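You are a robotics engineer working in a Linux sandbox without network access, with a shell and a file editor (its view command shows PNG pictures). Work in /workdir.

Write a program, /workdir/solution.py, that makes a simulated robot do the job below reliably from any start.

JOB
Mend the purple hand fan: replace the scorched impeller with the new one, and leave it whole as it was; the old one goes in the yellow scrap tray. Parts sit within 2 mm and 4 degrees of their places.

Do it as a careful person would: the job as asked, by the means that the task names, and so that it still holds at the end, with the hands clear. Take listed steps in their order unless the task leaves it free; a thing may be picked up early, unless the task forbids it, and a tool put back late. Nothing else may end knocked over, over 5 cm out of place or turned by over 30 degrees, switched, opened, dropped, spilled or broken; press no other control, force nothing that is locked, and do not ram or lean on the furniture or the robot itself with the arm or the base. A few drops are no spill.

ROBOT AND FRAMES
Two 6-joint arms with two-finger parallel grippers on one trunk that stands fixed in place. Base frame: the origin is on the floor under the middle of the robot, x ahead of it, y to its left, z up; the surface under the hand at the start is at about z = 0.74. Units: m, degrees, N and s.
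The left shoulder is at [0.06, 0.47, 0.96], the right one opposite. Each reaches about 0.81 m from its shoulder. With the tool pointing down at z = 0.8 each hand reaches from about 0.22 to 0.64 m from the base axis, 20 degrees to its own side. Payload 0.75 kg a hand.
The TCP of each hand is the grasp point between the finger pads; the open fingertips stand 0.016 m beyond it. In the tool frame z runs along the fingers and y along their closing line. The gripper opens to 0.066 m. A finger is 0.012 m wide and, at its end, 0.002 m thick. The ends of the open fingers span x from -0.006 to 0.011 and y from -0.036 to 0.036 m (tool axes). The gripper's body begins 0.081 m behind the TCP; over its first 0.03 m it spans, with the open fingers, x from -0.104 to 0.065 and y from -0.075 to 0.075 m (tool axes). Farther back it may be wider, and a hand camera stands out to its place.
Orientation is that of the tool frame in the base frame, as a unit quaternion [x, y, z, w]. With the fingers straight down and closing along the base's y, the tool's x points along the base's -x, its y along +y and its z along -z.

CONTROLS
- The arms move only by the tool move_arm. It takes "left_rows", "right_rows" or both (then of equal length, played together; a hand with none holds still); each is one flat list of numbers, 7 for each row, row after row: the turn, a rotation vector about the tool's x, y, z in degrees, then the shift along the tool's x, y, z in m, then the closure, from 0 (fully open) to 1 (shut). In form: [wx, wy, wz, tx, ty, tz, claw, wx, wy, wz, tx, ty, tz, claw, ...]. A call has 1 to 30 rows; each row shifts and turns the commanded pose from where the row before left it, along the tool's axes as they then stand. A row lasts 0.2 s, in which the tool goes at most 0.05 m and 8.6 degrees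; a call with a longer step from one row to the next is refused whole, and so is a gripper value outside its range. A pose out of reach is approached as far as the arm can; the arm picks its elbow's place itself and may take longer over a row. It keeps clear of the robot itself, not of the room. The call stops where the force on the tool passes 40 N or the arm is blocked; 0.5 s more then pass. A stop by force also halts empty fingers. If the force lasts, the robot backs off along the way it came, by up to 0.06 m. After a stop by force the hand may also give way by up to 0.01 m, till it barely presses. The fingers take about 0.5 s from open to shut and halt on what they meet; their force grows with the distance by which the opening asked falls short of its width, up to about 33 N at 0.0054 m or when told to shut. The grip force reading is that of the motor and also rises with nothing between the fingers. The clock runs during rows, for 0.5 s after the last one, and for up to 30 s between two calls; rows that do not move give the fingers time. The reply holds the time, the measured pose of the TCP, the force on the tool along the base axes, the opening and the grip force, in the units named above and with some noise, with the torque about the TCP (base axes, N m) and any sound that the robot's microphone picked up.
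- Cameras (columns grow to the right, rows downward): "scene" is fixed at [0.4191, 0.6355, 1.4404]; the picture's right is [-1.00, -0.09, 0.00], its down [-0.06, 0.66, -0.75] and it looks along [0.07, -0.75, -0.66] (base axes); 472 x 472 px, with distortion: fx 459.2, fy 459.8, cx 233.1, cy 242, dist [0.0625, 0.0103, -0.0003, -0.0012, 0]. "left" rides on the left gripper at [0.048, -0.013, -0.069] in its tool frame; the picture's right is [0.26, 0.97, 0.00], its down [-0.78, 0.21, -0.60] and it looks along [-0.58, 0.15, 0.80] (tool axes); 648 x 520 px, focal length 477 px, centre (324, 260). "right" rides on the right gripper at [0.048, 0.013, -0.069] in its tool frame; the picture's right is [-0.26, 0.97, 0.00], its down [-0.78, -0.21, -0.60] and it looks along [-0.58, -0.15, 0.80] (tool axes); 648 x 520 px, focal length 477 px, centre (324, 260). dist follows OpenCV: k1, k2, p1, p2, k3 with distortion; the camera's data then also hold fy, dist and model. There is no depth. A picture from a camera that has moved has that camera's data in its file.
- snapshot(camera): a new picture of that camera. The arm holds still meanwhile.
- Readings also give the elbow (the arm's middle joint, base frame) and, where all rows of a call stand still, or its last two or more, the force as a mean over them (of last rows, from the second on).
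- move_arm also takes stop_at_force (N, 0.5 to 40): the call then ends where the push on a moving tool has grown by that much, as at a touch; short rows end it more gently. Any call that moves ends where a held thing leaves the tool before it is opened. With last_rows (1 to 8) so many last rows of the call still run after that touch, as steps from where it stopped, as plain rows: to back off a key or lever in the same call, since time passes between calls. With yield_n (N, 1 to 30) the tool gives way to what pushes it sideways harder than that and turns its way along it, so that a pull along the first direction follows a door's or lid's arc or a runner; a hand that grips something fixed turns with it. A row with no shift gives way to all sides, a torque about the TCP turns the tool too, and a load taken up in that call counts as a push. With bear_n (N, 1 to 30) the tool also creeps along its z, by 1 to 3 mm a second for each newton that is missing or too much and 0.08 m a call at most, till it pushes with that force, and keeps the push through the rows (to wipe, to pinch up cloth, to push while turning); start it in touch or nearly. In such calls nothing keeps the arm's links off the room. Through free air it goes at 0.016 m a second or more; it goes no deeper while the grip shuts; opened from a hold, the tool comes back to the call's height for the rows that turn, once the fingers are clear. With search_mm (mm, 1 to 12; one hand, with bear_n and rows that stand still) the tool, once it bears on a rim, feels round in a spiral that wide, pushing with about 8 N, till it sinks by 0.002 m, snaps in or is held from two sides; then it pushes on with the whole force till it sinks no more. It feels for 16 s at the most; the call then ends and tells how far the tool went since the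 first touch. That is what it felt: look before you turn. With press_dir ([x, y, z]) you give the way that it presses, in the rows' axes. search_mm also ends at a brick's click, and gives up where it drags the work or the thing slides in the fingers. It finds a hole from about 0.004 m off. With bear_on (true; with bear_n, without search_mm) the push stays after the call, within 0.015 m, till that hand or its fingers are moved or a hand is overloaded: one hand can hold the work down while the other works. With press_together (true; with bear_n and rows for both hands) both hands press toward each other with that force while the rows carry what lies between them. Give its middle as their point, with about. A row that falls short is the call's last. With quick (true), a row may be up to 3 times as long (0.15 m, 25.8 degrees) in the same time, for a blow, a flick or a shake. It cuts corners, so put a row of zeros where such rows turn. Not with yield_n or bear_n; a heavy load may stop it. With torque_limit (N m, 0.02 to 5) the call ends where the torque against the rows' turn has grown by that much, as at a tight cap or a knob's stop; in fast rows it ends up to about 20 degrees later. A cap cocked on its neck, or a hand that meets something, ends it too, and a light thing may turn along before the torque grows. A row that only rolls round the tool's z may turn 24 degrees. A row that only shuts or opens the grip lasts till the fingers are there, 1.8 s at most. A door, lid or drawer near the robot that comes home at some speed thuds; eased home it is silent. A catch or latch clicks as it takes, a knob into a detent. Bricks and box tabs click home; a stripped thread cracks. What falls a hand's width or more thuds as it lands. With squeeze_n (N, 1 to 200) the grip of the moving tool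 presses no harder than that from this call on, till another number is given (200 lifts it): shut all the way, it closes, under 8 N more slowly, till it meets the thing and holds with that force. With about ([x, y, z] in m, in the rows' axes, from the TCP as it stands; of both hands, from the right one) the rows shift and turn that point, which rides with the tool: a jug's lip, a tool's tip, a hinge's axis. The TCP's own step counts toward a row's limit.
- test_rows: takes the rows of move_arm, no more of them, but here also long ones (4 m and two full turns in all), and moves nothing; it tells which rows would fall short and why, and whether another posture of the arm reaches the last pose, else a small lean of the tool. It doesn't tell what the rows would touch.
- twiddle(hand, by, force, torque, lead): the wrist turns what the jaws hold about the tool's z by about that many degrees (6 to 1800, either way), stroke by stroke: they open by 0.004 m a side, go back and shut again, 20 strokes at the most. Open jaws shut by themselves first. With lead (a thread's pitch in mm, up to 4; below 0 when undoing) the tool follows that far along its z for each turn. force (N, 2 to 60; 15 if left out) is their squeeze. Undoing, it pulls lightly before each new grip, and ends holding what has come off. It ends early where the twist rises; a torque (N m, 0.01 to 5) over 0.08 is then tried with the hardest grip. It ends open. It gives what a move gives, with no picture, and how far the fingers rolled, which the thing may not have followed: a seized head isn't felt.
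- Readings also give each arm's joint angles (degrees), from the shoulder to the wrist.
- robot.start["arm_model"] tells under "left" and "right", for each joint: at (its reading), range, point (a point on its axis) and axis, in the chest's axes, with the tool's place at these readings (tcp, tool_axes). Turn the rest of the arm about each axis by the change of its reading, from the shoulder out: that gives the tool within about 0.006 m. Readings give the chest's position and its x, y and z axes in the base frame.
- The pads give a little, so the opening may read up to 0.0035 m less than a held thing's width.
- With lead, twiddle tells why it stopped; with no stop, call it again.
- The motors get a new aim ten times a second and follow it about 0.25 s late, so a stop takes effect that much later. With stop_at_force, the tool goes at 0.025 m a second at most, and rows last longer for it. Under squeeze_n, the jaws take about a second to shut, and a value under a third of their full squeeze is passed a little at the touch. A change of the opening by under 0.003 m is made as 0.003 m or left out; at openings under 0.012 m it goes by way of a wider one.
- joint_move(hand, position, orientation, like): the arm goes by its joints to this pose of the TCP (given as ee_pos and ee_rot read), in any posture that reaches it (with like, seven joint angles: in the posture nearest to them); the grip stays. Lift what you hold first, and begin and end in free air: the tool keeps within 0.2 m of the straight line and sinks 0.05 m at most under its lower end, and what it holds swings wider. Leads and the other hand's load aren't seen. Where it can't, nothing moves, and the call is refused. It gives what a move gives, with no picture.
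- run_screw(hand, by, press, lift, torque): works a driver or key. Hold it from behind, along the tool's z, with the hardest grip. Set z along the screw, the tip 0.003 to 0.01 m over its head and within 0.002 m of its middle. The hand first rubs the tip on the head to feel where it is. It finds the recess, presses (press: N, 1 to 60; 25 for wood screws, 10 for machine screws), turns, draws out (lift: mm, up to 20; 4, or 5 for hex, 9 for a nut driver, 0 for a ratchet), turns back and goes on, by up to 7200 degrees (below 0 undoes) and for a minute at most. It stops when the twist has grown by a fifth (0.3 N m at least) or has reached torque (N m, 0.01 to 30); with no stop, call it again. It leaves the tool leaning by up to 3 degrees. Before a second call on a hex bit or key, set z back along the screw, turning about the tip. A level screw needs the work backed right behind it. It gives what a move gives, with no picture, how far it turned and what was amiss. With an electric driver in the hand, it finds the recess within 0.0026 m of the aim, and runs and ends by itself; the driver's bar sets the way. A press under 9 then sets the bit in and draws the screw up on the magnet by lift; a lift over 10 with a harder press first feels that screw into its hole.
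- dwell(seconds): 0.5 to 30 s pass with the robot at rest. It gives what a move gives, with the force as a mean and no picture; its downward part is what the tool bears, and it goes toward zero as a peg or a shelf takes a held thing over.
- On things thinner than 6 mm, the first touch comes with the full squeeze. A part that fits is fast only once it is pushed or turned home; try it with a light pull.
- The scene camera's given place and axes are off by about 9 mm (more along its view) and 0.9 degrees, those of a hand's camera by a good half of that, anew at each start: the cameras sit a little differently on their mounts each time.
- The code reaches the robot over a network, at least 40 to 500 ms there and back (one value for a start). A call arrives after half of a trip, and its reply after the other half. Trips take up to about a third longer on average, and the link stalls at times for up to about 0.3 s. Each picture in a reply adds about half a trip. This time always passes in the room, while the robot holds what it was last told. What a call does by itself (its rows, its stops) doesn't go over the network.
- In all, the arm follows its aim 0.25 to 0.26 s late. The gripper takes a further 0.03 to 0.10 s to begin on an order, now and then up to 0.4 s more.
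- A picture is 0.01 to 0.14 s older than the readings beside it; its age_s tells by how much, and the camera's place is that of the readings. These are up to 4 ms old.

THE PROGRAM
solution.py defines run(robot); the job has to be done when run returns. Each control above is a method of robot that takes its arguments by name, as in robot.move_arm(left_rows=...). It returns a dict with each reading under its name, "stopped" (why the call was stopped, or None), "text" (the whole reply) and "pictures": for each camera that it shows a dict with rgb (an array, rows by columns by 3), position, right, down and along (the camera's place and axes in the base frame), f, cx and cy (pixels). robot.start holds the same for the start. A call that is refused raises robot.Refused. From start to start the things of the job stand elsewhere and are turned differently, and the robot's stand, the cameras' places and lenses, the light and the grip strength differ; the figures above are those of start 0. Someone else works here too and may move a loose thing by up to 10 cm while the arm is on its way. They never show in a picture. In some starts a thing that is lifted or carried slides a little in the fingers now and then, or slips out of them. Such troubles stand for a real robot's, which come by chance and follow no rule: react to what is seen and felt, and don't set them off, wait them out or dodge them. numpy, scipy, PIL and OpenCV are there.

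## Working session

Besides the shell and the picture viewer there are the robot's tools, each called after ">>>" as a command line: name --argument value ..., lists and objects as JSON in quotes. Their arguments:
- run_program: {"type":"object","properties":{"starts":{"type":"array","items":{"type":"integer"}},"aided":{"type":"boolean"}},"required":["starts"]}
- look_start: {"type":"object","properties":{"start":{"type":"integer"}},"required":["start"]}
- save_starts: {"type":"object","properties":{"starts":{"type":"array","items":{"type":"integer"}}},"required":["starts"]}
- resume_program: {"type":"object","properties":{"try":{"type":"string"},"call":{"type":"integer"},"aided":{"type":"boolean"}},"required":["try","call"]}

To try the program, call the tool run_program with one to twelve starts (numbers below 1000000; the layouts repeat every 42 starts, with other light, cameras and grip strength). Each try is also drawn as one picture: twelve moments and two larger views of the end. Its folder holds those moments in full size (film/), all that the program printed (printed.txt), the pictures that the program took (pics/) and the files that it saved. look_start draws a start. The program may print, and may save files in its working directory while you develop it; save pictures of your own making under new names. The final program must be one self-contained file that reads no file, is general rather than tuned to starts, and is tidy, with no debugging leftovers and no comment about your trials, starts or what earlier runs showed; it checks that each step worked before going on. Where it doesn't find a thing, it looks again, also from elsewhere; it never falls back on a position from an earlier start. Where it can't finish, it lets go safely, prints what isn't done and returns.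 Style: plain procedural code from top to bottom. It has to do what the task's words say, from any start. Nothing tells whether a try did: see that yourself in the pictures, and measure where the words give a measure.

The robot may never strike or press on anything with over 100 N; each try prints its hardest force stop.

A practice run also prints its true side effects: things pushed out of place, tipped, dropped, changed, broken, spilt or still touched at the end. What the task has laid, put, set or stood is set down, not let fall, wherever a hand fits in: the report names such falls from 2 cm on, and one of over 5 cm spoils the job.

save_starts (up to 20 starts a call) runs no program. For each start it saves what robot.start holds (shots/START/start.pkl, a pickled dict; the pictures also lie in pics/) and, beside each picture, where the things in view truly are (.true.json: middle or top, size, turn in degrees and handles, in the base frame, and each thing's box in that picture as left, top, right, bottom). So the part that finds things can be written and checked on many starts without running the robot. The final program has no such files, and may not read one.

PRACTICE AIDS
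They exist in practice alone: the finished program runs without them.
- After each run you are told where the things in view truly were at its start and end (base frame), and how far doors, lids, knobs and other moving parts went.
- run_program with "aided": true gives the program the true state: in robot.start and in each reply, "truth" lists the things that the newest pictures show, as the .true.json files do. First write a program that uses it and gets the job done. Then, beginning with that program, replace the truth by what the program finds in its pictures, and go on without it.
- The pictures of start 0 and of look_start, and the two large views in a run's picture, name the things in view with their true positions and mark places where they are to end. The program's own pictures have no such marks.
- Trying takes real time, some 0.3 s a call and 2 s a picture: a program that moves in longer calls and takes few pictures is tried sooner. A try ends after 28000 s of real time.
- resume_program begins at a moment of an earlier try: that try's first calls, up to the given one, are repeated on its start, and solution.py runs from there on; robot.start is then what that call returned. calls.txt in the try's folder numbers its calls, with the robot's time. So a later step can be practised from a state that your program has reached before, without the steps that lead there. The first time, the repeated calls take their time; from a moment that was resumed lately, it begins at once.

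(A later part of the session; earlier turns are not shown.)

```bash
cd /workdir; ls; wc -l src/*.py; cat build.sh; cat src/a_geom.py src/b_arm.py
```

```text
P.pkl
Q.pkl
Vimp.pkl
X.pkl
__pycache__
ba.py
bi.py
bi2.py
blob.py
build.sh
dev.py
fing_ba.py
kin.py
mont.py
pics
plot.py
pr.sh
runs
shots
solution.py
src
start0
t1.py
t10.py
t2.py
t3.py
t4.py
t5.py
t6.py
t7.py
t8.py
t9.py
v
vw.py
x1.py
x2.py
x3.py
x4.py
x5.py
x_blob.py
x_common.py
x_dev.py
   77 src/a_geom.py
  136 src/b_arm.py
  177 src/c_vision.py
  134 src/d_shapes.py
  120 src/e_look.py
  156 src/f_find.py
  169 src/g_move.py
  134 src/h_survey.py
  104 src/i_plan.py
  222 src/j_handle.py
  155 src/k_steps.py
 1584 total
#!/bin/bash
cd /workdir; cat src/[a-y]_*.py "$@" > solution.py; python3 -m py_compile solution.py
import cv2
import numpy as np
from scipy.spatial.transform import Rotation

MM = 0.001
DEG = np.pi / 180
UP = np.array([0.0, 0.0, 1.0])
TABLE = 0.74


class Trouble(Exception):
    """A step that could not be done."""


# ---------------------------------------------------------------- poses

def turn(vector):
    return cv2.Rodrigues(np.asarray(vector, float))[0]


def turn_vector(matrix):
    return Rotation.from_matrix(matrix).as_rotvec()


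def frame(place=(0, 0, 0), axes=None):
    pose = np.eye(4)
    pose[:3, 3] = place
    if axes is not None:
        pose[:3, :3] = axes
    return pose


def upright(place, yaw=0.0):
    return frame(place, turn(UP * yaw))


def inverse(pose):
    return frame(-pose[:3, :3].T @ pose[:3, 3], pose[:3, :3].T)


def carry(pose, points):
    return np.asarray(points, float) @ pose[:3, :3].T + pose[:3, 3]


def nudged(pose, change):
    """The pose shifted by change[:3] and turned about its own origin by change[3:], both in the outer axes."""
    return frame(pose[:3, 3] + change[:3], turn(change[3:]) @ pose[:3, :3])


def raised(pose, height):
    return frame(UP * height) @ pose


def difference(goal, pose):
    return np.r_[goal[:3, 3] - pose[:3, 3], turn_vector(goal[:3, :3] @ pose[:3, :3].T)]


def yaw_of(pose):
    return np.arctan2(pose[1, 0] - pose[0, 1], pose[0, 0] + pose[1, 1])


def tilt_of(pose):
    return np.arccos(np.clip(pose[2, 2], -1, 1))


def wrapped(angle, period=2 * np.pi):
    return (angle + period / 2) % period - period / 2


def length(vector):
    return float(np.linalg.norm(vector))


def tool_pose(place, heading=0.0, lean=0.0, roll=0.0):
    """Fingers down, their closing line level, their tips leaning out towards the heading."""
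    return frame(place, turn(UP * heading) @ turn([0, -lean, 0]) @ np.diag([-1.0, 1.0, -1.0]) @ turn(UP * roll))


# ---------------------------------------------------------------- arms

JOINTS = [0, 1, 3, 4, 5, 6]
OPEN = 0.066
LAG_RISING = np.array([0.25, 0.28, 0.42, 0.1, -0.1, 0.1]) * DEG
LAG_FALLING = np.array([-0.2, -1.15, -0.28, 0.0, -0.15, -0.1]) * DEG
STIFFNESS = np.array([43.0, 265.0, 227.0, 20.0, 37.0, 10.0])
LEAD_GAIN = np.array([2.5, 5.0, 2.0, 0.5, 0.0, 0.5])


def make_arm(robot, hand):
    start = robot.start
    model = start['arm_model'][hand]
    chest = frame(start['chest position'], np.array(start['chest axes']).T)
    axes = np.array(model['axis'])[JOINTS] @ chest[:3, :3].T
    tool = Rotation.from_matrix(np.array(model['tool_axes']).T).as_matrix()
    side = 1 if hand == 'left' else -1
    lens = Rotation.from_matrix(np.array([[0.2562 * side, 0.9666, 0], [-0.7755, 0.2058 * side, -0.5967],
                                          [-0.5768, 0.1529 * side, 0.8024]]).T).as_matrix()
    arm = {'robot': robot, 'hand': hand, 'side': side, 'zero': np.array(model['at'])[JOINTS] * DEG,
           'range': np.array(model['range'])[JOINTS] * DEG, 'points': carry(chest, np.array(model['point'])[JOINTS]),
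           'axes': axes / np.linalg.norm(axes, axis=1, keepdims=True), 'tool': chest @ frame(model['tcp'], tool),
           'claw': 0.0, 'bias': np.zeros(6), 'held': None, 'heard': '', 'pushing': 0.0,
           'camera': frame([0.0477, -0.0127 * side, -0.0694], lens)}
    take_readings(arm, start)
    arm['aim'] = arm['read']
    return arm


def forward(arm, joints):
    """The tool's pose at these joint angles, and how it changes with each of them."""
    chain, axes, points = np.eye(4), [], []
    for axis, point, angle in zip(arm['axes'], arm['points'], joints - arm['zero']):
        axes.append(chain[:3, :3] @ axis)
        points.append(carry(chain, point))
        spin = turn(axis * angle)
        chain = chain @ frame(point - spin @ point, spin)
    pose = chain @ arm['tool']
    return pose, np.r_[np.cross(axes, pose[:3, 3] - points).T, np.transpose(axes)]


def joints_for(arm, goal, joints):
    """The joint angles near the given ones that reach the goal, or None."""
    for _ in range(25):
        pose, slopes = forward(arm, joints)
        miss = difference(goal, pose)
        if np.abs(miss).max() < 1e-6:
            return joints
        step = np.linalg.solve(slopes.T @ slopes + 1e-6 * np.eye(6), slopes.T @ miss)
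        joints = joints + step * min(1.0, 0.4 / np.abs(step).max())
    return None


def ease_of(arm, goal):
    """How far (rad) the arm stays from its joints' ends and from straightened joints at this pose; below 0 if out of reach."""
    out = goal[:3, 3] - arm['points'][0]
    azimuth = np.arctan2(out[1], out[0])
    roll = wrapped(np.arctan2(-goal[0, 1], goal[1, 1]) - azimuth)
    joints = joints_for(arm, goal, np.array([-azimuth * arm['side'], 25 * DEG, 80 * DEG, 0, 60 * DEG, roll * arm['side']]))
    if joints is None:
        return -1.0
    return min((joints - arm['range'][:, 0]).min(), (arm['range'][:, 1] - joints).min(), joints[2] - 10 * DEG,
               joints[4] - 12 * DEG)


def take_readings(arm, reply):
    hand = arm['hand']
    arm['read'] = frame(reply[hand + '_ee_pos'], Rotation.from_quat(reply[hand + '_ee_rot']).as_matrix())
    coarse = np.array(reply[hand + '_joint angles'])[JOINTS] * DEG
    fine = joints_for(arm, arm['read'], coarse)
    arm['joints'] = coarse if fine is None else fine
    arm['opening'], arm['force'], arm['reply'] = reply[hand + '_width'], np.array(reply[hand + '_force']), reply
    arm['heard'] += ' '.join(row for row in reply.get('text', '').splitlines() if row.startswith('heard'))


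def between(start, goal, stride=0.04):
    """Even steps from one pose to another, each short enough for a row."""
    change = difference(goal, start)
    count = int(max(1, np.ceil(length(change[:3]) / stride), np.ceil(length(change[3:]) / (6.5 * DEG))))
    return [nudged(start, change * (k + 1) / count) for k in range(count)]


def send(arm, aims, **options):
    """Commands a run of poses. Tells whether all of them were played."""
    rows, last = [], arm['aim']
    for aim in aims:
        for pose in between(last, aim, 0.049) if length(difference(aim, last)[3:]) > 8.4 * DEG or \
                length(difference(aim, last)[:3]) > 0.049 else [aim]:
            step = inverse(last) @ pose
            rows.append([*(turn_vector(step[:3, :3]) / DEG), *step[:3, 3], arm['claw']])
            last = pose
    for first in range(0, len(rows), 30):
        flat = [float(value) for row in rows[first:first + 30] for value in row]
        reply = arm['robot'].move_arm(**{arm['hand'] + '_rows': flat}, **options)
        take_readings(arm, reply)
        if reply['stopped'] or 'out of reach' in reply['text']:
            arm['aim'], arm['pushing'] = arm['read'], 0.0
            return False
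    arm['aim'] = last
    return True


def follow(arm, poses, **options):
    """Takes the tool through poses (as read), leading each joint by what its friction holds it back."""
    joints = arm['joints']
    aimed = joints_for(arm, arm['aim'], joints)
    lead = np.zeros(6) if aimed is None else aimed - joints
    low, high = np.minimum(LAG_FALLING, lead), np.maximum(LAG_RISING, lead)
    aims = []
    for pose in poses:
        wanted = joints_for(arm, pose, joints)
        if wanted is None:
            raise Trouble('a pose lies beyond the reach of the %s arm' % arm['hand'])
        step, joints = wanted - joints, wanted
        fade = np.minimum(np.abs(step) / (6 * DEG), 1)
        low, high = low + fade * (LAG_FALLING - low), high + fade * (LAG_RISING - high)
        lead = np.clip(lead + LEAD_GAIN * step, low, high)
        aims.append(forward(arm, joints + lead)[0])
    return send(arm, aims + aims[-1:], **options)


def set_opening(arm, opening, **options):
    arm['claw'] = float(np.clip(1 - opening / OPEN, 0, 1))
    return send(arm, [arm['aim']] * 2, **options)



def push(arm, force):
    """Offsets the joints' aims so that the tool bears straight down with this force more than at the touch."""
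    change = (arm['pushing'] - force) * forward(arm, arm['joints'])[1][2] / STIFFNESS
    joints = joints_for(arm, arm['aim'], arm['joints'])
    if joints is None:
        raise Trouble('the %s arm is stretched too far to push' % arm['hand'])
    aim, arm['pushing'] = forward(arm, joints + change)[0], force
    return send(arm, between(arm['aim'], aim, 0.003) + [aim] * 2)
```

```bash
cd /workdir; cat src/c_vision.py src/d_shapes.py src/e_look.py
```

```text
# ---------------------------------------------------------------- fitting outlines to pictures

LIGHT, PURPLE, TEAL, BLUE, YELLOW = range(5)
MIXES = np.array([[0.33, 0.34, 0.33], [0.7, -1.4, 0.7], [-1.0, 0.5, 0.5], [-1.2, 0.0, 1.2], [0.6, 0.4, -1.0]], 'f4')


def make_view(picture, opening=0.066):
    """A picture split into the colour layers in which outlines are sought."""
    rgb = picture['rgb'].astype('f4')
    layers = cv2.GaussianBlur(rgb, (0, 0), 0.8) @ MIXES.T / max(np.percentile(rgb.mean(2), 75), 40.0)
    return {'rgb': rgb, 'layers': np.ascontiguousarray(layers.transpose(2, 0, 1), 'f4'), 'f': picture['f'],
            'centre': np.array([picture['cx'], picture['cy']]) - 0.5, 'opening': opening,
            'free': np.ones(rgb.shape[:2], 'u1')}


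def project(view, points):
    """Pixels of points given in the camera's axes."""
    return points[..., :2] / np.maximum(points[..., 2:], 0.005) * view['f'] + view['centre']


def sample(image, pixels):
    pixels = pixels.astype('f4')
    return cv2.remap(image, pixels[..., 0], pixels[..., 1], cv2.INTER_LINEAR, borderMode=cv2.BORDER_REPLICATE)


def in_sight(view, pixels):
    height, width = view['free'].shape
    column, row = np.round(pixels[..., 0]).astype(int), np.round(pixels[..., 1]).astype(int)
    inside = (column > 3) & (column < width - 4) & (row > 3) & (row < height - 4)
    return inside & (view['free'][row.clip(0, height - 1), column.clip(0, width - 1)] > 0)


def edges(points, tangents, layer, keep=None):
    """Edge samples (mm in, m out): place, direction and the layer that is higher on the edge's left."""
    points = np.asarray(points, float)
    tangents = np.broadcast_to(tangents, points.shape)
    table = np.c_[points * MM, tangents / np.linalg.norm(tangents, axis=1, keepdims=True), np.full(len(points), layer)]
    return table if keep is None else table[keep]


def line(start, end, layer, count):
    start, end = np.array(start, float), np.array(end, float)
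    return edges(start + np.outer((np.arange(count) + 0.5) / count, end - start), end - start, layer)


def ring(radius, z, layer, count, sense=1, eye=None, side=0, margin=0.2):
    """A level circle, higher inside (sense 1) or outside; side 1 keeps the part facing the eye, -1 the rest."""
    angle = (np.arange(count) + 0.5) * 2 * np.pi / count
    out = np.c_[np.cos(angle), np.sin(angle), 0 * angle]
    points = out * radius + UP * z
    keep = None
    if side:
        sight = (eye - points)[:, :2]
        keep = side * (sight * out[:, :2]).sum(1) > margin * np.linalg.norm(sight, axis=1)
    return edges(points, sense * np.cross(UP, out), layer, keep)


def flanks(radius, low, high, layer, count, eye):
    """The two outline edges of an upright cylinder."""
    spread = np.arccos(min(radius / max(length(eye[:2]), 1e-6), 1.0))
    if spread < 0.3:
        return np.zeros((0, 7))
    found = []
    for sense in (1, -1):
        angle = np.arctan2(eye[1], eye[0]) + sense * spread
        ends = [[radius * np.cos(angle), radius * np.sin(angle), z] for z in (low, high)][::sense]
        found.append(line(*ends, layer, count))
    return np.vstack(found)


def hidden_by(points, eye, solids):
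    """Which points lie behind one of the solids: (pose, radius or half sizes, low, high), sizes in mm."""
    hidden = np.zeros(len(points), bool)
    for pose, size, low, high in solids:
        to_solid = inverse(pose)
        start = carry(to_solid, points) / MM
        way = carry(to_solid, eye) / MM - start
        way[np.abs(way) < 1e-9] = 1e-9
        spans = [np.sort((np.array([low, high]) - start[:, 2:]) / way[:, 2:])]
        if np.isscalar(size):
            a, b = (way[:, :2] ** 2).sum(1), (way[:, :2] * start[:, :2]).sum(1)
            root = np.sqrt(np.maximum(b * b - a * ((start[:, :2] ** 2).sum(1) - size ** 2), 0))
            spans.append(np.c_[(-b - root) / a, (-b + root) / a])
        else:
            spans += [np.sort((np.array([-size[k], size[k]]) - start[:, k:k + 1]) / way[:, k:k + 1]) for k in (0, 1)]
        spans = np.array(spans)
        hidden |= np.maximum(spans[..., 0].max(0), 0) < np.minimum(spans[..., 1].min(0), 1)
    return hidden


def outline(view, shape, pose, solids=()):
    """The edge samples of a shape (at a pose in the camera's axes) that can be seen, their pixels and normals."""
    table = shape(inverse(pose)[:3, 3] / MM)
    points = carry(pose, table[:, :3])
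    pixels = project(view, points)
    along = project(view, carry(pose, table[:, :3] + 1e-4 * table[:, 3:6])) - pixels
    normals = np.c_[along[:, 1], -along[:, 0]] / (np.linalg.norm(along, axis=1, keepdims=True) + 1e-12)
    keep = in_sight(view, pixels) & ~hidden_by(points, np.zeros(3), solids) & (points[:, 2] > 0.02)
    return table[keep], pixels[keep], normals[keep]


def nearest_steps(view, layer, pixels, normals, reach):
    """For each sample the clearest nearby step of its layer along the normal: its offset and its clearness."""
    offsets = np.arange(-reach - 1, reach + 1.1, 0.5)
    spots = pixels[:, None] + normals[:, None] * offsets[None, :, None]
    across = np.c_[-normals[:, 1], normals[:, 0]][:, None]
    profile = np.zeros(spots.shape[:2], 'f4')
    for k in np.unique(layer):
        profile[layer == k] = sum(sample(view['layers'][k], (spots + s * across)[layer == k]) for s in (-1.2, 0, 1.2)) / 3
    slope, offsets = profile[:, 2:] - profile[:, :-2], offsets[1:-1]
    peak = (slope[:, 1:-1] >= slope[:, :-2]) & (slope[:, 1:-1] > slope[:, 2:])
    worth = peak * np.sqrt(np.maximum(slope[:, 1:-1], 0)) * (1 - 0.5 * (offsets[1:-1] / (reach + 1)) ** 2)
    best, rows = worth.argmax(1) + 1, np.arange(len(slope))
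    before, top, after = slope[rows, best - 1], slope[rows, best], slope[rows, best + 1]
    fine = np.clip(0.25 * (before - after) / np.minimum(before - 2 * top + after, -1e-6), -0.5, 0.5)
    return offsets[best] + fine, np.clip((top - 0.012) / 0.03, 0, 1) * (worth.max(1) > 0)


def fit(scene, spread, start=None, reaches=(8, 6, 4, 3, 2, 2)):
    """Fits parameters so that outlines lie on the edges in the pictures.

    scene(x) lists (view, shape, pose in the camera's axes, solids that hide it); spread is the doubt about each
    parameter beforehand. Gives the parameters, each outline's share and count of matched samples, and the doubt left.
    """
    spread = np.asarray(spread, float)
    x = np.zeros(len(spread)) if start is None else np.array(start, float)
    for reach in reaches:
        seen = []
        for view, shape, pose, solids in scene(x):
            table, pixels, normals = outline(view, shape, pose, solids)
            offset, clear = np.zeros(0), np.zeros(0)
            if len(table):
                offset, clear = nearest_steps(view, table[:, 6].astype(int), pixels, normals, reach)
            seen.append((table[:, :3], pixels + normals * offset[:, None], normals, clear))

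        def misses(y):
            return np.concatenate([((project(item[0], carry(item[2], points)) - target) * normals).sum(1)
                                   for item, (points, target, normals, _) in zip(scene(y), seen)])

        clear = np.concatenate([item[3] for item in seen])
        miss = misses(x)
        slopes = np.array([(misses(x + 1e-3 * step) - miss) / 1e-3 for step in np.diag(spread)]).T
        step, width = np.zeros(len(x)), 0.25 * reach
        for _ in range(6):
            weight = clear / (1 + ((miss + slopes @ step) / (2 * width)) ** 2) ** 2 / (1.0 + width ** 2)
            normal = slopes.T @ (slopes * weight[:, None]) + np.eye(len(x))
            step = -np.linalg.solve(normal, slopes.T @ (weight * miss) + x / spread)
        x = x + step * spread
    matched = np.split((np.abs(misses(x)) < 1.0) & (clear > 0.2), np.cumsum([len(item[3]) for item in seen])[:-1])
    return {'x': x, 'share': [m.mean() if len(m) else 0.0 for m in matched], 'count': [int(m.sum()) for m in matched],
            'total': [len(m) for m in matched], 'doubt': np.sqrt(np.diag(np.linalg.inv(normal))) * spread}


def best_shift(view, shapes, reach, blur=2.5):
    """Slides outlines (shape, pose, solids) over the picture: the best score and its shift in pixels."""
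    key = ('slopes', blur)
    if key not in view:
        soft = [cv2.GaussianBlur(layer, (0, 0), blur) * blur for layer in view['layers']]
        view[key] = [np.dstack([cv2.Sobel(s, cv2.CV_32F, 1, 0), cv2.Sobel(s, cv2.CV_32F, 0, 1)]) / 8 for s in soft]
    whole = dict(view, free=np.ones_like(view['free']))
    parts = [outline(whole, *item) for item in shapes]
    table, pixels, normals = (np.concatenate([part[k] for part in parts]) for k in range(3))
    if len(table) < 10:
        return -1.0, np.zeros(2)
    thin = slice(None, None, len(table) // 220 + 1)
    layer, pixels, normals = table[thin, 6].astype(int), pixels[thin], normals[thin]
    steps = np.arange(-reach, reach + 0.1, blur)
    shifts = np.stack(np.meshgrid(steps, steps), -1).reshape(-1, 2)
    score = np.zeros(len(shifts))
    for k in np.unique(layer):
        spots = shifts[:, None] + pixels[layer == k]
        slope = sample(view[key][k], spots)
        along = (slope * normals[layer == k]).sum(2) / (np.linalg.norm(slope, axis=2) + 0.03)
        score += (along * np.abs(along) * in_sight(view, spots)).sum(1)
    return score.max() / len(layer), shifts[score.argmax()]


# ---------------------------------------------------------------- shapes (mm; the origin is the middle of the foot)

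def finger_corners(side, opening):
    """A finger's outline in the tool's axes: outer root, outer and inner near tip, far tip, far root."""
    corners = np.array([[14.15, 14.88, -14.09], [7.96, 2.24, 15.91], [7.96, -0.06, 15.91], [-1.8, -0.06, 15.95],
                        [-12.53, 2.9, -14.09]])
    corners[:, 1] = side * (corners[:, 1] + opening / MM / 2)
    return corners


def finger_shape(opening):
    found = []
    for side in (-1, 1):
        a, b, c, d, e = finger_corners(side, opening)
        for start, end, count in ((a + 0.1 * (b - a), b + 0.04 * (a - b), 16), (c + 0.2 * (d - c), d + 0.2 * (c - d), 6),
                                  (d + 0.04 * (e - d), d + 1.3 * (e - d), 20)):
            found.append(line(*[start, end][::-side], LIGHT, count))
    return lambda eye: np.vstack(found)


def cup_shape(eye, place):
    side = -1 if place == 'hand' else 0
    found = [ring(27.07, 27.44, LIGHT, 36, -1, eye, side, -0.2), ring(7.13, 27, LIGHT, 16, 1, eye, -1),
             ring(30.51, 26.56, BLUE, 40, 1, eye, -1), ring(30.9, 16.28, PURPLE, 48, -1, eye, 1, 0.5),
             flanks(31, 1, 16, PURPLE, 5, eye)]
    for k in range(12):
        spin = turn(UP * k * 30 * DEG)
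        for sense in (1, -1):
            if sense * (eye @ spin[:, 1]) < 2 and (place != 'hand' or eye @ spin[:, 0] < 20):
                points = np.array([[r, 0.71 * sense, 27] for r in (10, 12, 18, 25)]) @ spin.T
                found.append(edges(points, -sense * spin[:, 0], LIGHT))
    if place != 'fan':
        found.append(ring(30.87, 0.2, PURPLE, 48, 1, eye, 1, 0.5))
    return np.vstack(found)


def duct_shape(eye, place):
    flange = np.vstack([ring(25.67, 0, TEAL, 60, 1, eye, 1, 0.35), ring(25.88, 2.76, TEAL, 60, 1, eye, -1, -0.2)])
    plain = np.abs(wrapped(np.arctan2(flange[:, 1], flange[:, 0]) - 30 * DEG, 120 * DEG)) > 16 * DEG
    found = [ring(22.27, 24.97, TEAL, 48, 1, eye, -1, 0.1), ring(17.17, 25.18, TEAL, 40, -1, eye, 1, 0.1),
             ring(17.66, 25.77, TEAL, 40, -1, eye, -1, 0.3), flanks(23.08, 12, 23, TEAL, 5, eye),
             flange[plain & ~hidden_by(flange[:, :3], eye * MM, [(np.eye(4), 24.3, 3, 26)])]]
    for k in range(3):
        spin = turn(UP * (k * 120 + 30) * DEG)
        if eye @ spin[:, 0] > 37:
            found.append(line(spin @ [27, -4, 0.57], spin @ [27, 4, 0.57], TEAL, 6))
            for sense in (1, -1):
                if sense * (eye @ spin[:, 1]) < 4:
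                    found.append(line(*[spin @ [27, sense * 4, 0], spin @ [27, sense * 4, 1.5]][::sense], TEAL, 2))
    return np.vstack(found)


def blade_rims():
    """The rims of both faces of the seven blades, each from the hub's foot round the outer edge to its crown."""
    rise = np.r_[np.zeros(4), np.linspace(0, 1, 9), np.ones(4)]
    out = np.r_[np.linspace(0, 1, 5)[:-1], np.ones(9), np.linspace(1, 0, 5)[1:]]
    radius = (13 - 5.5 * rise) * (1 - out) + (18.79 - 2.51 * rise) * out
    angle = (24.3 - 54.7 * (1 - rise) - 4.5 * (1 - out)) * DEG
    angles = [angle + k * 2 * np.pi / 7 + face * 0.47 / radius for k in range(7) for face in (-1, 1)]
    return np.array([np.c_[radius * np.cos(a), radius * np.sin(a), 12.83 * rise] for a in angles])


BLADES = blade_rims()
HUB = np.vstack([ring(r, z, 0, 24)[:, :3] / MM for r, z in ((13, 0), (12.7, 4), (10.5, 9), (7.5, 12.5), (3, 14))])


def impeller_shape(eye, layer, sense):
    """The blade edges that lie on the silhouette, found by drawing it."""
    ahead = UP * 7 - eye
    across = np.cross(ahead, [0.01, 0.02, 1.0])
    axes = np.array([across, np.cross(ahead, across), ahead])
    axes /= np.linalg.norm(axes, axis=1, keepdims=True)

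    def drawn(points):
        return project({'f': 8 * length(ahead), 'centre': 200}, (points - eye) @ axes.T)

    canvas = np.zeros((400, 400), 'u1')
    cv2.fillConvexPoly(canvas, cv2.convexHull((drawn(HUB) * 16).astype('i4')), 1, 8, 4)
    rims = (drawn(BLADES) * 16).astype('i4')
    for polygon in [*rims, *np.concatenate([rims[::2], rims[1::2, ::-1]], 1)]:
        cv2.fillPoly(canvas, [polygon], 1, 8, 4)
    points, tangents = ((BLADES[:, 2:] + BLADES[:, 1:-1]) / 2).reshape(-1, 3), np.diff(BLADES[:, 1:], axis=1).reshape(-1, 3)
    along = drawn(points + 0.01 * tangents) - drawn(points)
    normals = np.c_[along[:, 1], -along[:, 0]] / (np.linalg.norm(along, axis=1, keepdims=True) + 1e-12)
    filled = {k: canvas[tuple(np.round(drawn(points) + k * normals).astype(int).clip(0, 399).T[::-1])] > 0
              for k in (-5, -2, 2, 5)}
    left = filled[2] & filled[5] & ~filled[-2] & ~filled[-5]
    right = filled[-2] & filled[-5] & ~filled[2] & ~filled[5]
    return edges(points, tangents * np.where(left, sense, -sense)[:, None], layer, left | right)


def new_impeller_shape(eye, place):
    return impeller_shape(eye, TEAL, 1)


def old_impeller_shape(eye, place):
    return impeller_shape(eye, YELLOW, 1) if place == 'fan' else impeller_shape(eye, LIGHT, -1)


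def block_outline(corners, eye, height, layer, sense):
    """The outline of a flat block (corners anticlockwise): the foot of the sides facing the eye, the top of the others."""
    found = []
    for a, b in zip(np.array(corners, float), np.roll(corners, -1, 0)):
        z = 0 if (eye[:2] - a) @ [b[1] - a[1], a[0] - b[0]] > 0 else height(a, b)
        found.append(line(*[[*a, z], [*b, z]][::sense], layer, int(length(b - a) / 6) + 2))
    return np.vstack(found)


def fixture_shape(eye):
    half = [(11.9, -174), (11.9, -152), (40, -152), (40, 40), (11.9, 40), (11.9, 62.07)]
    corners = half + [(-x, y) for x, y in half[::-1]]
    return np.vstack([block_outline(corners, eye, lambda a, b: 3.2 if abs(a[0]) + abs(b[0]) < 30 else 5.27, LIGHT, -1),
                      ring(31.56, 14.13, PURPLE, 40, 1, eye, 1, 0.6)])


def body_shape(eye, top):
    """The fan's body with the named part as its uppermost. The origin lies on the table under the head's axis."""
    found = [flanks(31, 18, 38, PURPLE, 6, eye)]
    if top != 'cup':
        found += [ring(30.42, 41.27, PURPLE, 56, 1, eye, -1, 0), ring(28.55, 41.86, PURPLE, 56, -1, eye, 1, 0.1)]
    if top not in ('cup', 'duct'):
        found += [ring(25.22, 38.48, LIGHT, 48, 1, eye, -1, -0.2), ring(19.32, 43.05, LIGHT, 36, -1, eye, 1)]
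    for side in (1, -1):
        if not 12 < side * eye[0] <= 40:
            x, z = (18.02 * side, 23.41) if side * eye[0] > 40 else (18.1 * side, 47)
            found.append(line(*[[x, -138, z], [x, -48, z]][::side], PURPLE, 16))
    if eye[1] > -130:
        found.append(line([-13, -144, 47], [13, -144, 47], PURPLE, 5))
    return np.vstack(found)


def tray_shape(eye, place):
    return block_outline([(-55, -40), (55, -40), (55, 40), (-55, 40)], eye, lambda a, b: 25, YELLOW, 1)

# ---------------------------------------------------------------- looking

POSE_STEP = np.array([MM] * 3 + [DEG] * 3)


def mask_fingers(view, camera):
    for side in (-1, 1):
        a, b, c, d, e = finger_corners(side, view['opening'])
        corners = np.array([a + 0.6 * (a - b), b, c, d, e + 1.2 * (e - d), [-20, side * 75, -55], [25, side * 60, -40]])
        pixels = project(view, carry(inverse(camera), corners * MM)).clip(-3000, 3000)
        cv2.fillConvexPoly(view['free'], cv2.convexHull(pixels.astype('i4')), 0)
    view['free'] = cv2.erode(view['free'], np.ones((9, 9), 'u1'))


def snapshot(arm):
    return arm['robot'].snapshot(camera=arm['hand'])['pictures'][arm['hand']]


def view_of(arm, picture, read):
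    view = make_view(picture, arm['opening'])
    view.update(arm=arm, read=read)
    mask_fingers(view, arm['camera'])
    return view


def look(arm):
    return view_of(arm, snapshot(arm), arm['read'])


def camera_of(view):
    return nudged(view['read'], view['arm']['bias']) @ view['arm']['camera']


def on_level(view, pixels, height):
    """Where the rays of pixels meet a level plane so far above the table."""
    camera = camera_of(view)
    rays = np.c_[(np.reshape(pixels, (-1, 2)) - view['centre']) / view['f'], np.ones(np.size(pixels) // 2)] @ camera[:3, :3].T
    return camera[:3, 3] + rays * (TABLE + height - camera[2, 3]) / np.minimum(rays[:, 2:], -0.05)


def pixels_of(view, points):
    return project(view, carry(inverse(camera_of(view)), points))


def calibrate_camera(arm, pictures):
    """Finds where the camera sits on the hand from the outline of the open fingers."""
    view = make_view(dict(pictures[0], rgb=np.max([picture['rgb'] for picture in pictures], axis=0)))
    shape, mount = finger_shape(OPEN), arm['camera']
    trials = []
    for depth in np.arange(-14, 14.1, 2) * MM:
        camera = mount @ frame([0, 0, depth])
        score, shift = best_shift(view, [(shape, inverse(camera), ())], 80)
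        trials.append((score, camera @ frame([*(-shift * (0.095 - depth) / view['f']), 0])))
    fits = []
    for _, camera in sorted(trials, key=lambda trial: -trial[0])[:3]:
        fits.append(fit(lambda x: [(view, shape, inverse(nudged(mount, x)), ())], POSE_STEP * [12, 12, 12, 1, 1, 1],
                        difference(camera, mount), (12, 8, 6, 4, 3, 2, 2)))
    best = max(fits, key=lambda result: result['count'][0])
    if best['count'][0] < 55:
        return False
    arm['camera'] = nudged(mount, best['x'])
    return True


def swung(view, shift):
    """The turn of the camera that moves the picture by so many pixels."""
    return turn(np.array([shift[1], -shift[0], 0]) / view['f'])


GRID = np.dstack([*np.meshgrid(np.arange(0.15, 0.75, 0.005), np.arange(-0.5, 0.5, 0.005), indexing='ij'),
                  np.full((120, 200), TABLE)])


def table_colour(views):
    """The commonest colour in the middle of the work area."""
    colours = []
    for view in views:
        pixels = pixels_of(view, GRID[25:75, 50:150])
        colours.append(sample(view['rgb'], pixels)[in_sight(view, pixels)])
    return np.median(np.vstack(colours), axis=0)


def coloured(view, colour):
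    """The pixels of a named colour, judged against the colour of the table."""
    red, green, blue = np.moveaxis((cv2.GaussianBlur(view['rgb'], (0, 0), 1.5) + 2) / view['arm']['table'], 2, 0)
    masks = {'purple': (blue > 1.7 * green) & (red > 1.3 * green) & (blue > 0.3),
             'teal': (green > 1.7 * red) & (blue > 2.1 * red) & (blue > 0.3),
             'yellow': (blue < 0.55 * green) & (red < 1.45 * green) & (green > 0.45),
             'brown': (red > 1.13 * green) & (blue < green) & (blue > 0.45 * green) & (green < 0.62) & (green > 0.12),
             'table': (np.abs(red / green - 1) < 0.1) & (np.abs(blue / green - 1) < 0.13) & (green > 0.55) & (green < 1.35)}
    return (masks[colour] & (view['free'] > 0)).astype('u1')


def patches(view, colour, height):
    """Patches of a colour that lie on the table: their points on a level plane and their area as seen (mm2)."""
    mask = cv2.morphologyEx(coloured(view, colour), cv2.MORPH_CLOSE, np.ones((7, 7), 'u1'))
    table, eye = coloured(view, 'table') > 0, camera_of(view)[:3, 3]
    count, labels, stats, _ = cv2.connectedComponentsWithStats(mask)
    found = []
    for k in range(1, count):
        if stats[k, cv2.CC_STAT_AREA] < 150:
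            continue
        points = on_level(view, np.argwhere(labels == k)[::3, ::-1], height)
        scale = view['f'] * MM / length(points.mean(0) - eye)
        gap = cv2.distanceTransform((labels != k).astype('u1'), cv2.DIST_L2, 3) / scale
        around = (gap > 4) & (gap < 40) & (view['free'] > 0)
        if around.any() and table[around].mean() > 0.2:
            found.append((points, stats[k, cv2.CC_STAT_AREA] / scale ** 2))
    return found


def bare_table(views):
    """For each cell of the grid, how far (mm) the table is seen to be bare all round it."""
    bare = np.zeros(GRID.shape[:2], 'u1')
    for view in views:
        pixels = pixels_of(view, GRID)
        mask = cv2.morphologyEx(coloured(view, 'table'), cv2.MORPH_CLOSE, np.ones((15, 15), 'u1'))
        bare |= (sample(mask, pixels) > 0) & in_sight(view, pixels)
    return cv2.distanceTransform(np.pad(bare, 1), cv2.DIST_L2, 5)[1:-1, 1:-1] * 5
```

```bash
cd /workdir; cat src/f_find.py src/g_move.py
```

```text
# ---------------------------------------------------------------- finding the things (sizes in mm)

IMPELLER = {'radius': 19, 'height': 14, 'seat': 44, 'folds': 7, 'entry': 10, 'grip': 3, 'width': 34.5, 'opening': 50, 'squeeze': 28,
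            'asides': (0, 25.7, -25.7), 'area': (350, 1600)}
THINGS = {
    'cup': {'shape': cup_shape, 'colour': 'purple', 'radius': 31, 'height': 27.5, 'seat': 42, 'folds': 12, 'entry': 6, 'grip': 8,
            'width': 60, 'opening': 66, 'squeeze': 28, 'asides': (0, 10, -10), 'area': (100, 3500)},
    'duct': {'shape': duct_shape, 'colour': 'teal', 'radius': 27, 'height': 26, 'seat': 39, 'folds': 3, 'entry': 8, 'grip': 10,
             'width': 47, 'opening': 62, 'squeeze': 20, 'asides': (0, 15, -15, 30, -30), 'area': (800, 3500)},
    'old impeller': dict(IMPELLER, shape=old_impeller_shape, colour='brown'),
    'new impeller': dict(IMPELLER, shape=new_impeller_shape, colour='teal'),
    'tray': {'shape': tray_shape, 'colour': 'yellow', 'radius': (55, 40), 'height': 25, 'folds': 2, 'area': (3000, 16000)},
}


def shape_of(name, place):
    return lambda eye: THINGS[name]['shape'](eye, place)


def solids_of(name, pose):
    """What a thing at this pose hides."""
    if name == 'duct':
        return [(pose, 23.6, 0, 25.5), (pose, 25.8, 0, 3)]
    return [(pose, THINGS[name]['radius'], 0, THINGS[name]['height'])]


def held_solids(arm):
    """What the part in the hand hides, in the camera's axes."""
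    return solids_of(arm['held']['name'], inverse(arm['camera']) @ arm['held']['pose']) if arm['held'] else []


def seat_of(job, name):
    return job['fixture'] @ job['body'] @ frame(UP * THINGS[name]['seat'] * MM)


def fan_outlines(view, fixture, body, top, offset):
    """Outlines of the uppermost part, the body and the fixture, from poses in the camera's axes."""
    solids, found = held_solids(view['arm']), []
    if top:
        part = body @ nudged(frame(UP * THINGS[top]['seat'] * MM), offset)
        found = [(shape_of(top, 'fan'), part, solids)]
        solids = solids + [(pose, 0.98 * size, low, high) for pose, size, low, high in solids_of(top, part)]
    handle = (body @ frame([0, -0.092, 0]), (18, 53), 23, 46)
    return [(fixture_shape, fixture, solids + [handle, (body, 30, 5, 41)]),
            (lambda eye: body_shape(eye, top), body, solids + [(body, 27.5, 5, 33)])] + found


def fit_fan(job, view, top, doubt, reach, play=0.3):
    """Fits the camera's pose (doubt in mm and degrees), the body's place in the fixture and the offset of the top part."""
    camera = camera_of(view)

    def outlines(x):
        fixture = inverse(nudged(camera, x[:6])) @ job['fixture']
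        return fan_outlines(view, fixture, fixture @ upright([x[6], x[7], 0], x[8]) @ job['body'], top, x[9:])

    start = np.zeros(15)
    if reach:
        start[3:6] = camera[:3, :3] @ turn_vector(swung(view, best_shift(view, outlines(start), reach)[1]))
    spread = np.r_[POSE_STEP * np.repeat(doubt, 3), MM, MM, 0.5 * DEG, POSE_STEP * play * [1, 1, 1, 2, 2, 4]]
    result = fit(lambda x: [(view, *item) for item in outlines(x)], spread, start, (10, 8, 6, 4, 3, 2, 2))
    x = result['x']
    tool = nudged(camera, x[:6]) @ inverse(view['arm']['camera'])
    return dict(result, bias=difference(tool, view['read']), body=upright([x[6], x[7], 0], x[8]) @ job['body'], offset=x[9:])


def spot_fan(job, views):
    """Looks for the whole fan among the purple patches and notes where its fixture roughly is."""
    best, found = 0, None
    for view in views:
        to_camera = inverse(camera_of(view))
        for points, area in patches(view, 'purple', 0.035):
            if not 2500 < area < 16000:
                continue
            middle, trials = points.mean(0), []
            along = np.linalg.svd(points - middle, full_matrices=False)[2][0]
            for yaw in np.r_[-15:16:5, 165:196:5] * DEG:
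                way = turn(UP * yaw) @ along
                head = middle + way * (np.percentile((points - middle) @ way, 99) - 0.031)
                guess = upright([*head[:2], TABLE], np.arctan2(-way[0], way[1]))
                outlines = fan_outlines(view, to_camera @ guess, to_camera @ guess, 'cup', np.zeros(6))
                trials.append((best_shift(view, outlines, 40)[0], guess))
            job['fixture'] = max(trials, key=lambda trial: trial[0])[1]
            result = fit_fan(job, view, 'cup', (15, 6), 40)
            if min(result['share']) > 0.4 and sum(result['count']) > best:
                seen = view['read'] @ inverse(nudged(view['read'], result['bias'])) @ job['fixture']
                best, found = sum(result['count']), upright(on_level(view, pixels_of(view, seen[:3, 3]), 0)[0], yaw_of(seen))
    job['fixture'] = found
    return found is not None


def match_thing(view, name, guess, reach):
    """Fits a thing that stands on the table near the guess (reach in m): its pose and how well it fits."""
    to_camera, shape, solids = inverse(camera_of(view)), shape_of(name, 'table'), held_solids(view['arm'])
    height, period = THINGS[name]['height'] * MM / 2, 2 * np.pi / THINGS[name]['folds']
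    middle = carry(guess, UP * height)
    reach = min(reach * view['f'] / length(carry(to_camera, middle)), 110)
    trials = []
    for yaw in np.linspace(-period / 2, period / 2, max(4, int(period / (12 * DEG))), endpoint=False):
        pose = guess @ upright([0, 0, 0], yaw)
        score, shift = best_shift(view, [(shape, to_camera @ pose, solids)], reach, max(2.5, reach / 20))
        trials.append((score, frame(on_level(view, pixels_of(view, middle) + shift, middle[2] - TABLE)[0] - middle) @ pose))
    best = (0, 0.0, guess, False)
    for _, pose in sorted(trials, key=lambda trial: -trial[0])[:3]:
        result = fit(lambda x: [(view, shape, to_camera @ nudged(pose, x), solids)], POSE_STEP * [8, 8, 5, 1.5, 1.5, 10],
                     None, (12, 8, 6, 4, 3, 2, 2))
        if result['count'][0] > best[0]:
            best = (result['count'][0], result['share'][0], nudged(pose, result['x']), result['doubt'][5] < 2 * DEG)
    count, share, pose, yaw_seen = best
    turned = yaw_of(pose) - yaw_of(guess)
    return pose @ upright([0, 0, 0], yaw_seen * wrapped(turned, period) - turned), share if count >= 25 else 0.0


def spot_thing(job, views, name):
    """Looks for a loose thing among the patches of its colour. Gives its pose, or None."""
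    thing, last = THINGS[name], job['places'].get(name)
    taken = [pose for other, pose in job['places'].items() if other != name and other != 'tray']
    best, found = 0.55, None
    for view in views:
        for points, area in patches(view, thing['colour'], thing['height'] * MM / 2):
            place = np.r_[points.mean(0)[:2], TABLE]
            if thing['area'][0] < area < thing['area'][1] and length(place - job['fixture'][:3, 3]) > 0.04:
                pose, share = match_thing(view, name, upright(place, 0 if last is None else yaw_of(last)), 0.035)
                if share > best and all(length((pose - other)[:2, 3]) > 0.025 for other in taken):
                    best, found = share, pose
    return found


def sight_fan(job, view, doubt=(3, 1.5), reach=25, play=0.3):
    """Corrects the arm's bias and the body's place by a view of the fan. Gives the fit."""
    top = job['fitted'][-1] if job['fitted'] else None
    result = fit_fan(job, view, top, doubt, reach, play)
    shares = [share for share, total in zip(result['share'][1:], result['total'][1:]) if total >= 15]
    result['good'] = sum(result['count']) > 35 and max(result['share'][:2]) > 0.6 and min(shares, default=1) > 0.35
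    if result['good']:
        view['arm']['bias'], job['body'] = result['bias'], result['body']
    return result


def sight_held(view):
    """Measures how the held part sits between the fingers."""
    held, to_camera = view['arm']['held'], inverse(view['arm']['camera'])
    shape, pinch = shape_of(held['name'], 'hand'), frame([0.003, 0, 0.01])
    guesses = [pinch @ frame([dx, 0, dz], turn([0, tip * DEG, 0])) @ inverse(pinch) @ held['pose']
               for dx in (0, -0.004, 0.004) for dz in (0, 0.003, 0.006) for tip in (0, -8, 8, -16, 16)]
    guesses[1:] = sorted(guesses[1:], key=lambda pose: -best_shift(view, [(shape, to_camera @ pose, ())], 8, 4.0)[0])
    best = None
    for pose in guesses[:4]:
        result = fit(lambda x: [(view, shape, to_camera @ nudged(pose, x), ())], POSE_STEP * [3, 2, 3, 2, 4, 4], None,
                     (14, 10, 6, 4, 3, 2, 2))
        if best is None or result['count'][0] > best['count'][0] + 3:
            best = dict(result, pose=nudged(pose, result['x']))
    if best['share'][0] > 0.55:
        held['pose'] = best['pose']
    return best['share'][0] > 0.55


# ---------------------------------------------------------------- moving among the things

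def grip_pose(place, heading, lean, roll=0.0):
    """The tool's pose with the middle of the fingertips at the place."""
    return tool_pose(place, heading, lean, roll) @ frame([-0.0031, 0, -0.016])


def true_pose(arm):
    return nudged(arm['read'], arm['bias'])


def as_read(arm, pose):
    return nudged(pose, -arm['bias'])


def azimuth_of(arm, place):
    return np.arctan2(place[1] - arm['points'][0][1], place[0] - arm['points'][0][0])


def hand_points(opening):
    """Points on the outside of the fingers, the crossbar, the motor, the camera and the wrist, in the tool's axes."""
    slices = ((16, -2, 8, 2.5), (6, -6, 10, 7), (-4, -9, 12, 11), (-14, -13, 14, 15), (-34, -19, 19, 24), (-55, -25, 24, 33))
    points = [[x, side * (opening / MM / 2 + y), z] for z, back, front, thick in slices
              for x in (back, front) for y in (0, thick) for side in (-1, 1)]
    points += [[x, y, z] for x in (-28, 0, 28) for y in range(-75, 76, 25) for z in (-81, -110)]
    points += [[x, y, z] for x in (-104, -80, -55) for y in (-25, 0, 25) for z in (-81, -110, -140)]
    points += [[x, y, z] for x, z in ((45, -62), (65, -75)) for y in (-25, 0, 25)]
    points += [[x, y, z] for x in (-35, 0, 35) for y in (-35, 0, 35) for z in (-140, -170, -200, -230)]
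    return np.array(points) * MM


def obstacles(job, skip=None):
    """Upright prisms (pose, radius or half sizes, top; mm): the robot's stand, the fixture, the fan and the loose things."""
    fixture = job['fixture']
    found = [(frame([-0.32, 0, TABLE]), (500, 1000), 95), (fixture, 37, 14), (fixture, 31, 43), (fixture, 4, 55)]
    found += [(fixture @ frame([0, y * MM, 0]), size, top)
              for y, size, top in ((-89, (20, 56), 47), (-56, (40, 96), 6), (-56, (12, 118), 7), (-130, (28, 9), 36))]
    found += [(fixture, THINGS[name]['radius'], THINGS[name]['seat'] + THINGS[name]['height']) for name in job['fitted']]
    return found + [(pose, THINGS[name]['radius'], THINGS[name]['height'])
                    for name, pose in job['places'].items() if name != skip]


def gaps(points, prism):
    """How far (mm) the points lie beside a prism and above its top."""
    pose, size, top = prism
    flat = carry(inverse(upright(pose[:3, 3], yaw_of(pose))), points)[:, :2] / MM
    if np.isscalar(size):
        beside = np.linalg.norm(flat, axis=1) - size
    else:
        beside = np.linalg.norm(np.maximum(np.abs(flat) - size, 0), axis=1)
    return beside, (points[:, 2] - TABLE) / MM - top


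def distance_between(points, others):
    return np.sqrt(((points[:, None] - others[None]) ** 2).sum(2).min()) / MM


def strain(job, arm, pose, opening, prisms):
    """How awkward a pose of the tool is: 0 with room to spare, infinite where it collides or lies out of reach."""
    points = carry(pose, hand_points(opening))
    room = min(np.maximum(*gaps(points, prism)).min() for prism in prisms)
    if arm is job['left'] and job['right']['pushing']:
        room = min(room, distance_between(points, carry(true_pose(job['right']), hand_points(0))) - 15)
    if room < 4:
        return np.inf
    ease = min(ease_of(arm, as_read(arm, raised(pose, height))) for height in (0, 0.07)) / DEG
    return np.inf if ease < 1.5 else max(15 - room, 0) + 2 * max(8 - ease, 0)


def cheapest(options, extra):
    """Of (cost, *option) the least cost plus extra(*option) and its option, which is None if all are infinite."""
    least, best = np.inf, None
    for cost, *option in sorted(options, key=lambda item: item[0]):
        if cost >= least:
            break
        total = cost + extra(*option)
        if total < least:
            least, best = total, option
    return least, best


def slipped(arm):
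    return arm['held'] is not None and arm['opening'] < (THINGS[arm['held']['name']]['width'] - 10) * MM


def check_move(arm, played):
    if slipped(arm):
        raise Trouble('the %s slipped out of the fingers' % arm['held']['name'])
    if not played:
        raise Trouble('the %s arm was stopped: %s' % (arm['hand'], arm['reply']['stopped'] or 'out of reach'))


def glide(arm, goal, stride=0.04):
    """Moves straight to a true pose, by so much a row."""
    check_move(arm, follow(arm, between(arm['read'], as_read(arm, goal), stride)))


def miss_of(arm, goal):
    return difference(goal, true_pose(arm))


def arrived(arm, goal, tolerance):
    miss = miss_of(arm, goal)
    return length(miss[:2]) < tolerance and abs(miss[2]) < 1.5 * tolerance and length(miss[3:]) < 1.5 * DEG


def settle(arm, goal, tolerance):
    """Repeats small moves till the readings agree with the goal."""
    for _ in range(5):
        if not arrived(arm, goal, tolerance):
            glide(arm, nudged(true_pose(arm), miss_of(arm, goal) * 0.8), 0.01)


def travel(job, arm, goal):
    """Takes the tool to a true pose, passing above whatever lies on the way."""
    start, points, prisms = true_pose(arm), hand_points(arm['opening']), obstacles(job)
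    if arm['held']:
        foot = ring(THINGS[arm['held']['name']]['radius'], 0, 0, 16)[:, :3]
        points = np.vstack([points, carry(arm['held']['pose'], np.vstack([foot, foot / 2]))])
    level = 0.0
    for pose in between(start, goal, 0.008):
        outside = carry(pose, points)
        lowest = (outside[:, 2].min() - TABLE) / MM
        for prism in prisms:
            beside, above = gaps(outside, prism)
            lowest = min(lowest, above[beside < 12].min(initial=np.inf))
        level = max(level, pose[2, 3] + (12 - lowest) * MM)
    if level > start[2, 3] + 2 * MM:
        glide(arm, raised(start, level - start[2, 3]), 0.012)
    glide(arm, raised(goal, max(level - goal[2, 3], 0)), 0.025 if arm['held'] else 0.04)
    if level > goal[2, 3] + MM:
        glide(arm, goal, 0.012)


def lower(arm, goal, heights):
    """Goes down by these heights above the goal (mm) till something bears the hand. Gives the height of that, or None."""
    free, last = None, -miss_of(arm, goal)[2] / MM
    for height in heights:
        glide(arm, raised(goal, height * MM), max((last - height) / 4, 1) * MM)
        last, force = -miss_of(arm, goal)[2] / MM, arm['force'][2]
        free = np.clip(force, 2, 4) if free is None else free
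        if force > free + 3.5 or (last > height + 3 and force > free + 1.5):
            return last
    return None


def go_home(job, arm):
    home = tool_pose([0.28, 0.36 * arm['side'], 1.0])
    if job['fixture'] is None:
        glide(arm, home)
    elif not arrived(arm, home, 0.02):
        travel(job, arm, home)


def release_fan(job):
    arm = job['right']
    if arm['pushing']:
        push(arm, 0.0)
        glide(arm, raised(true_pose(arm), 0.04), 0.008)
        go_home(job, arm)
        set_opening(arm, OPEN)


def make_way(job, arm):
    """Takes the other hand away from the table."""
    release_fan(job)
    go_home(job, job['right' if arm is job['left'] else 'left'])
```

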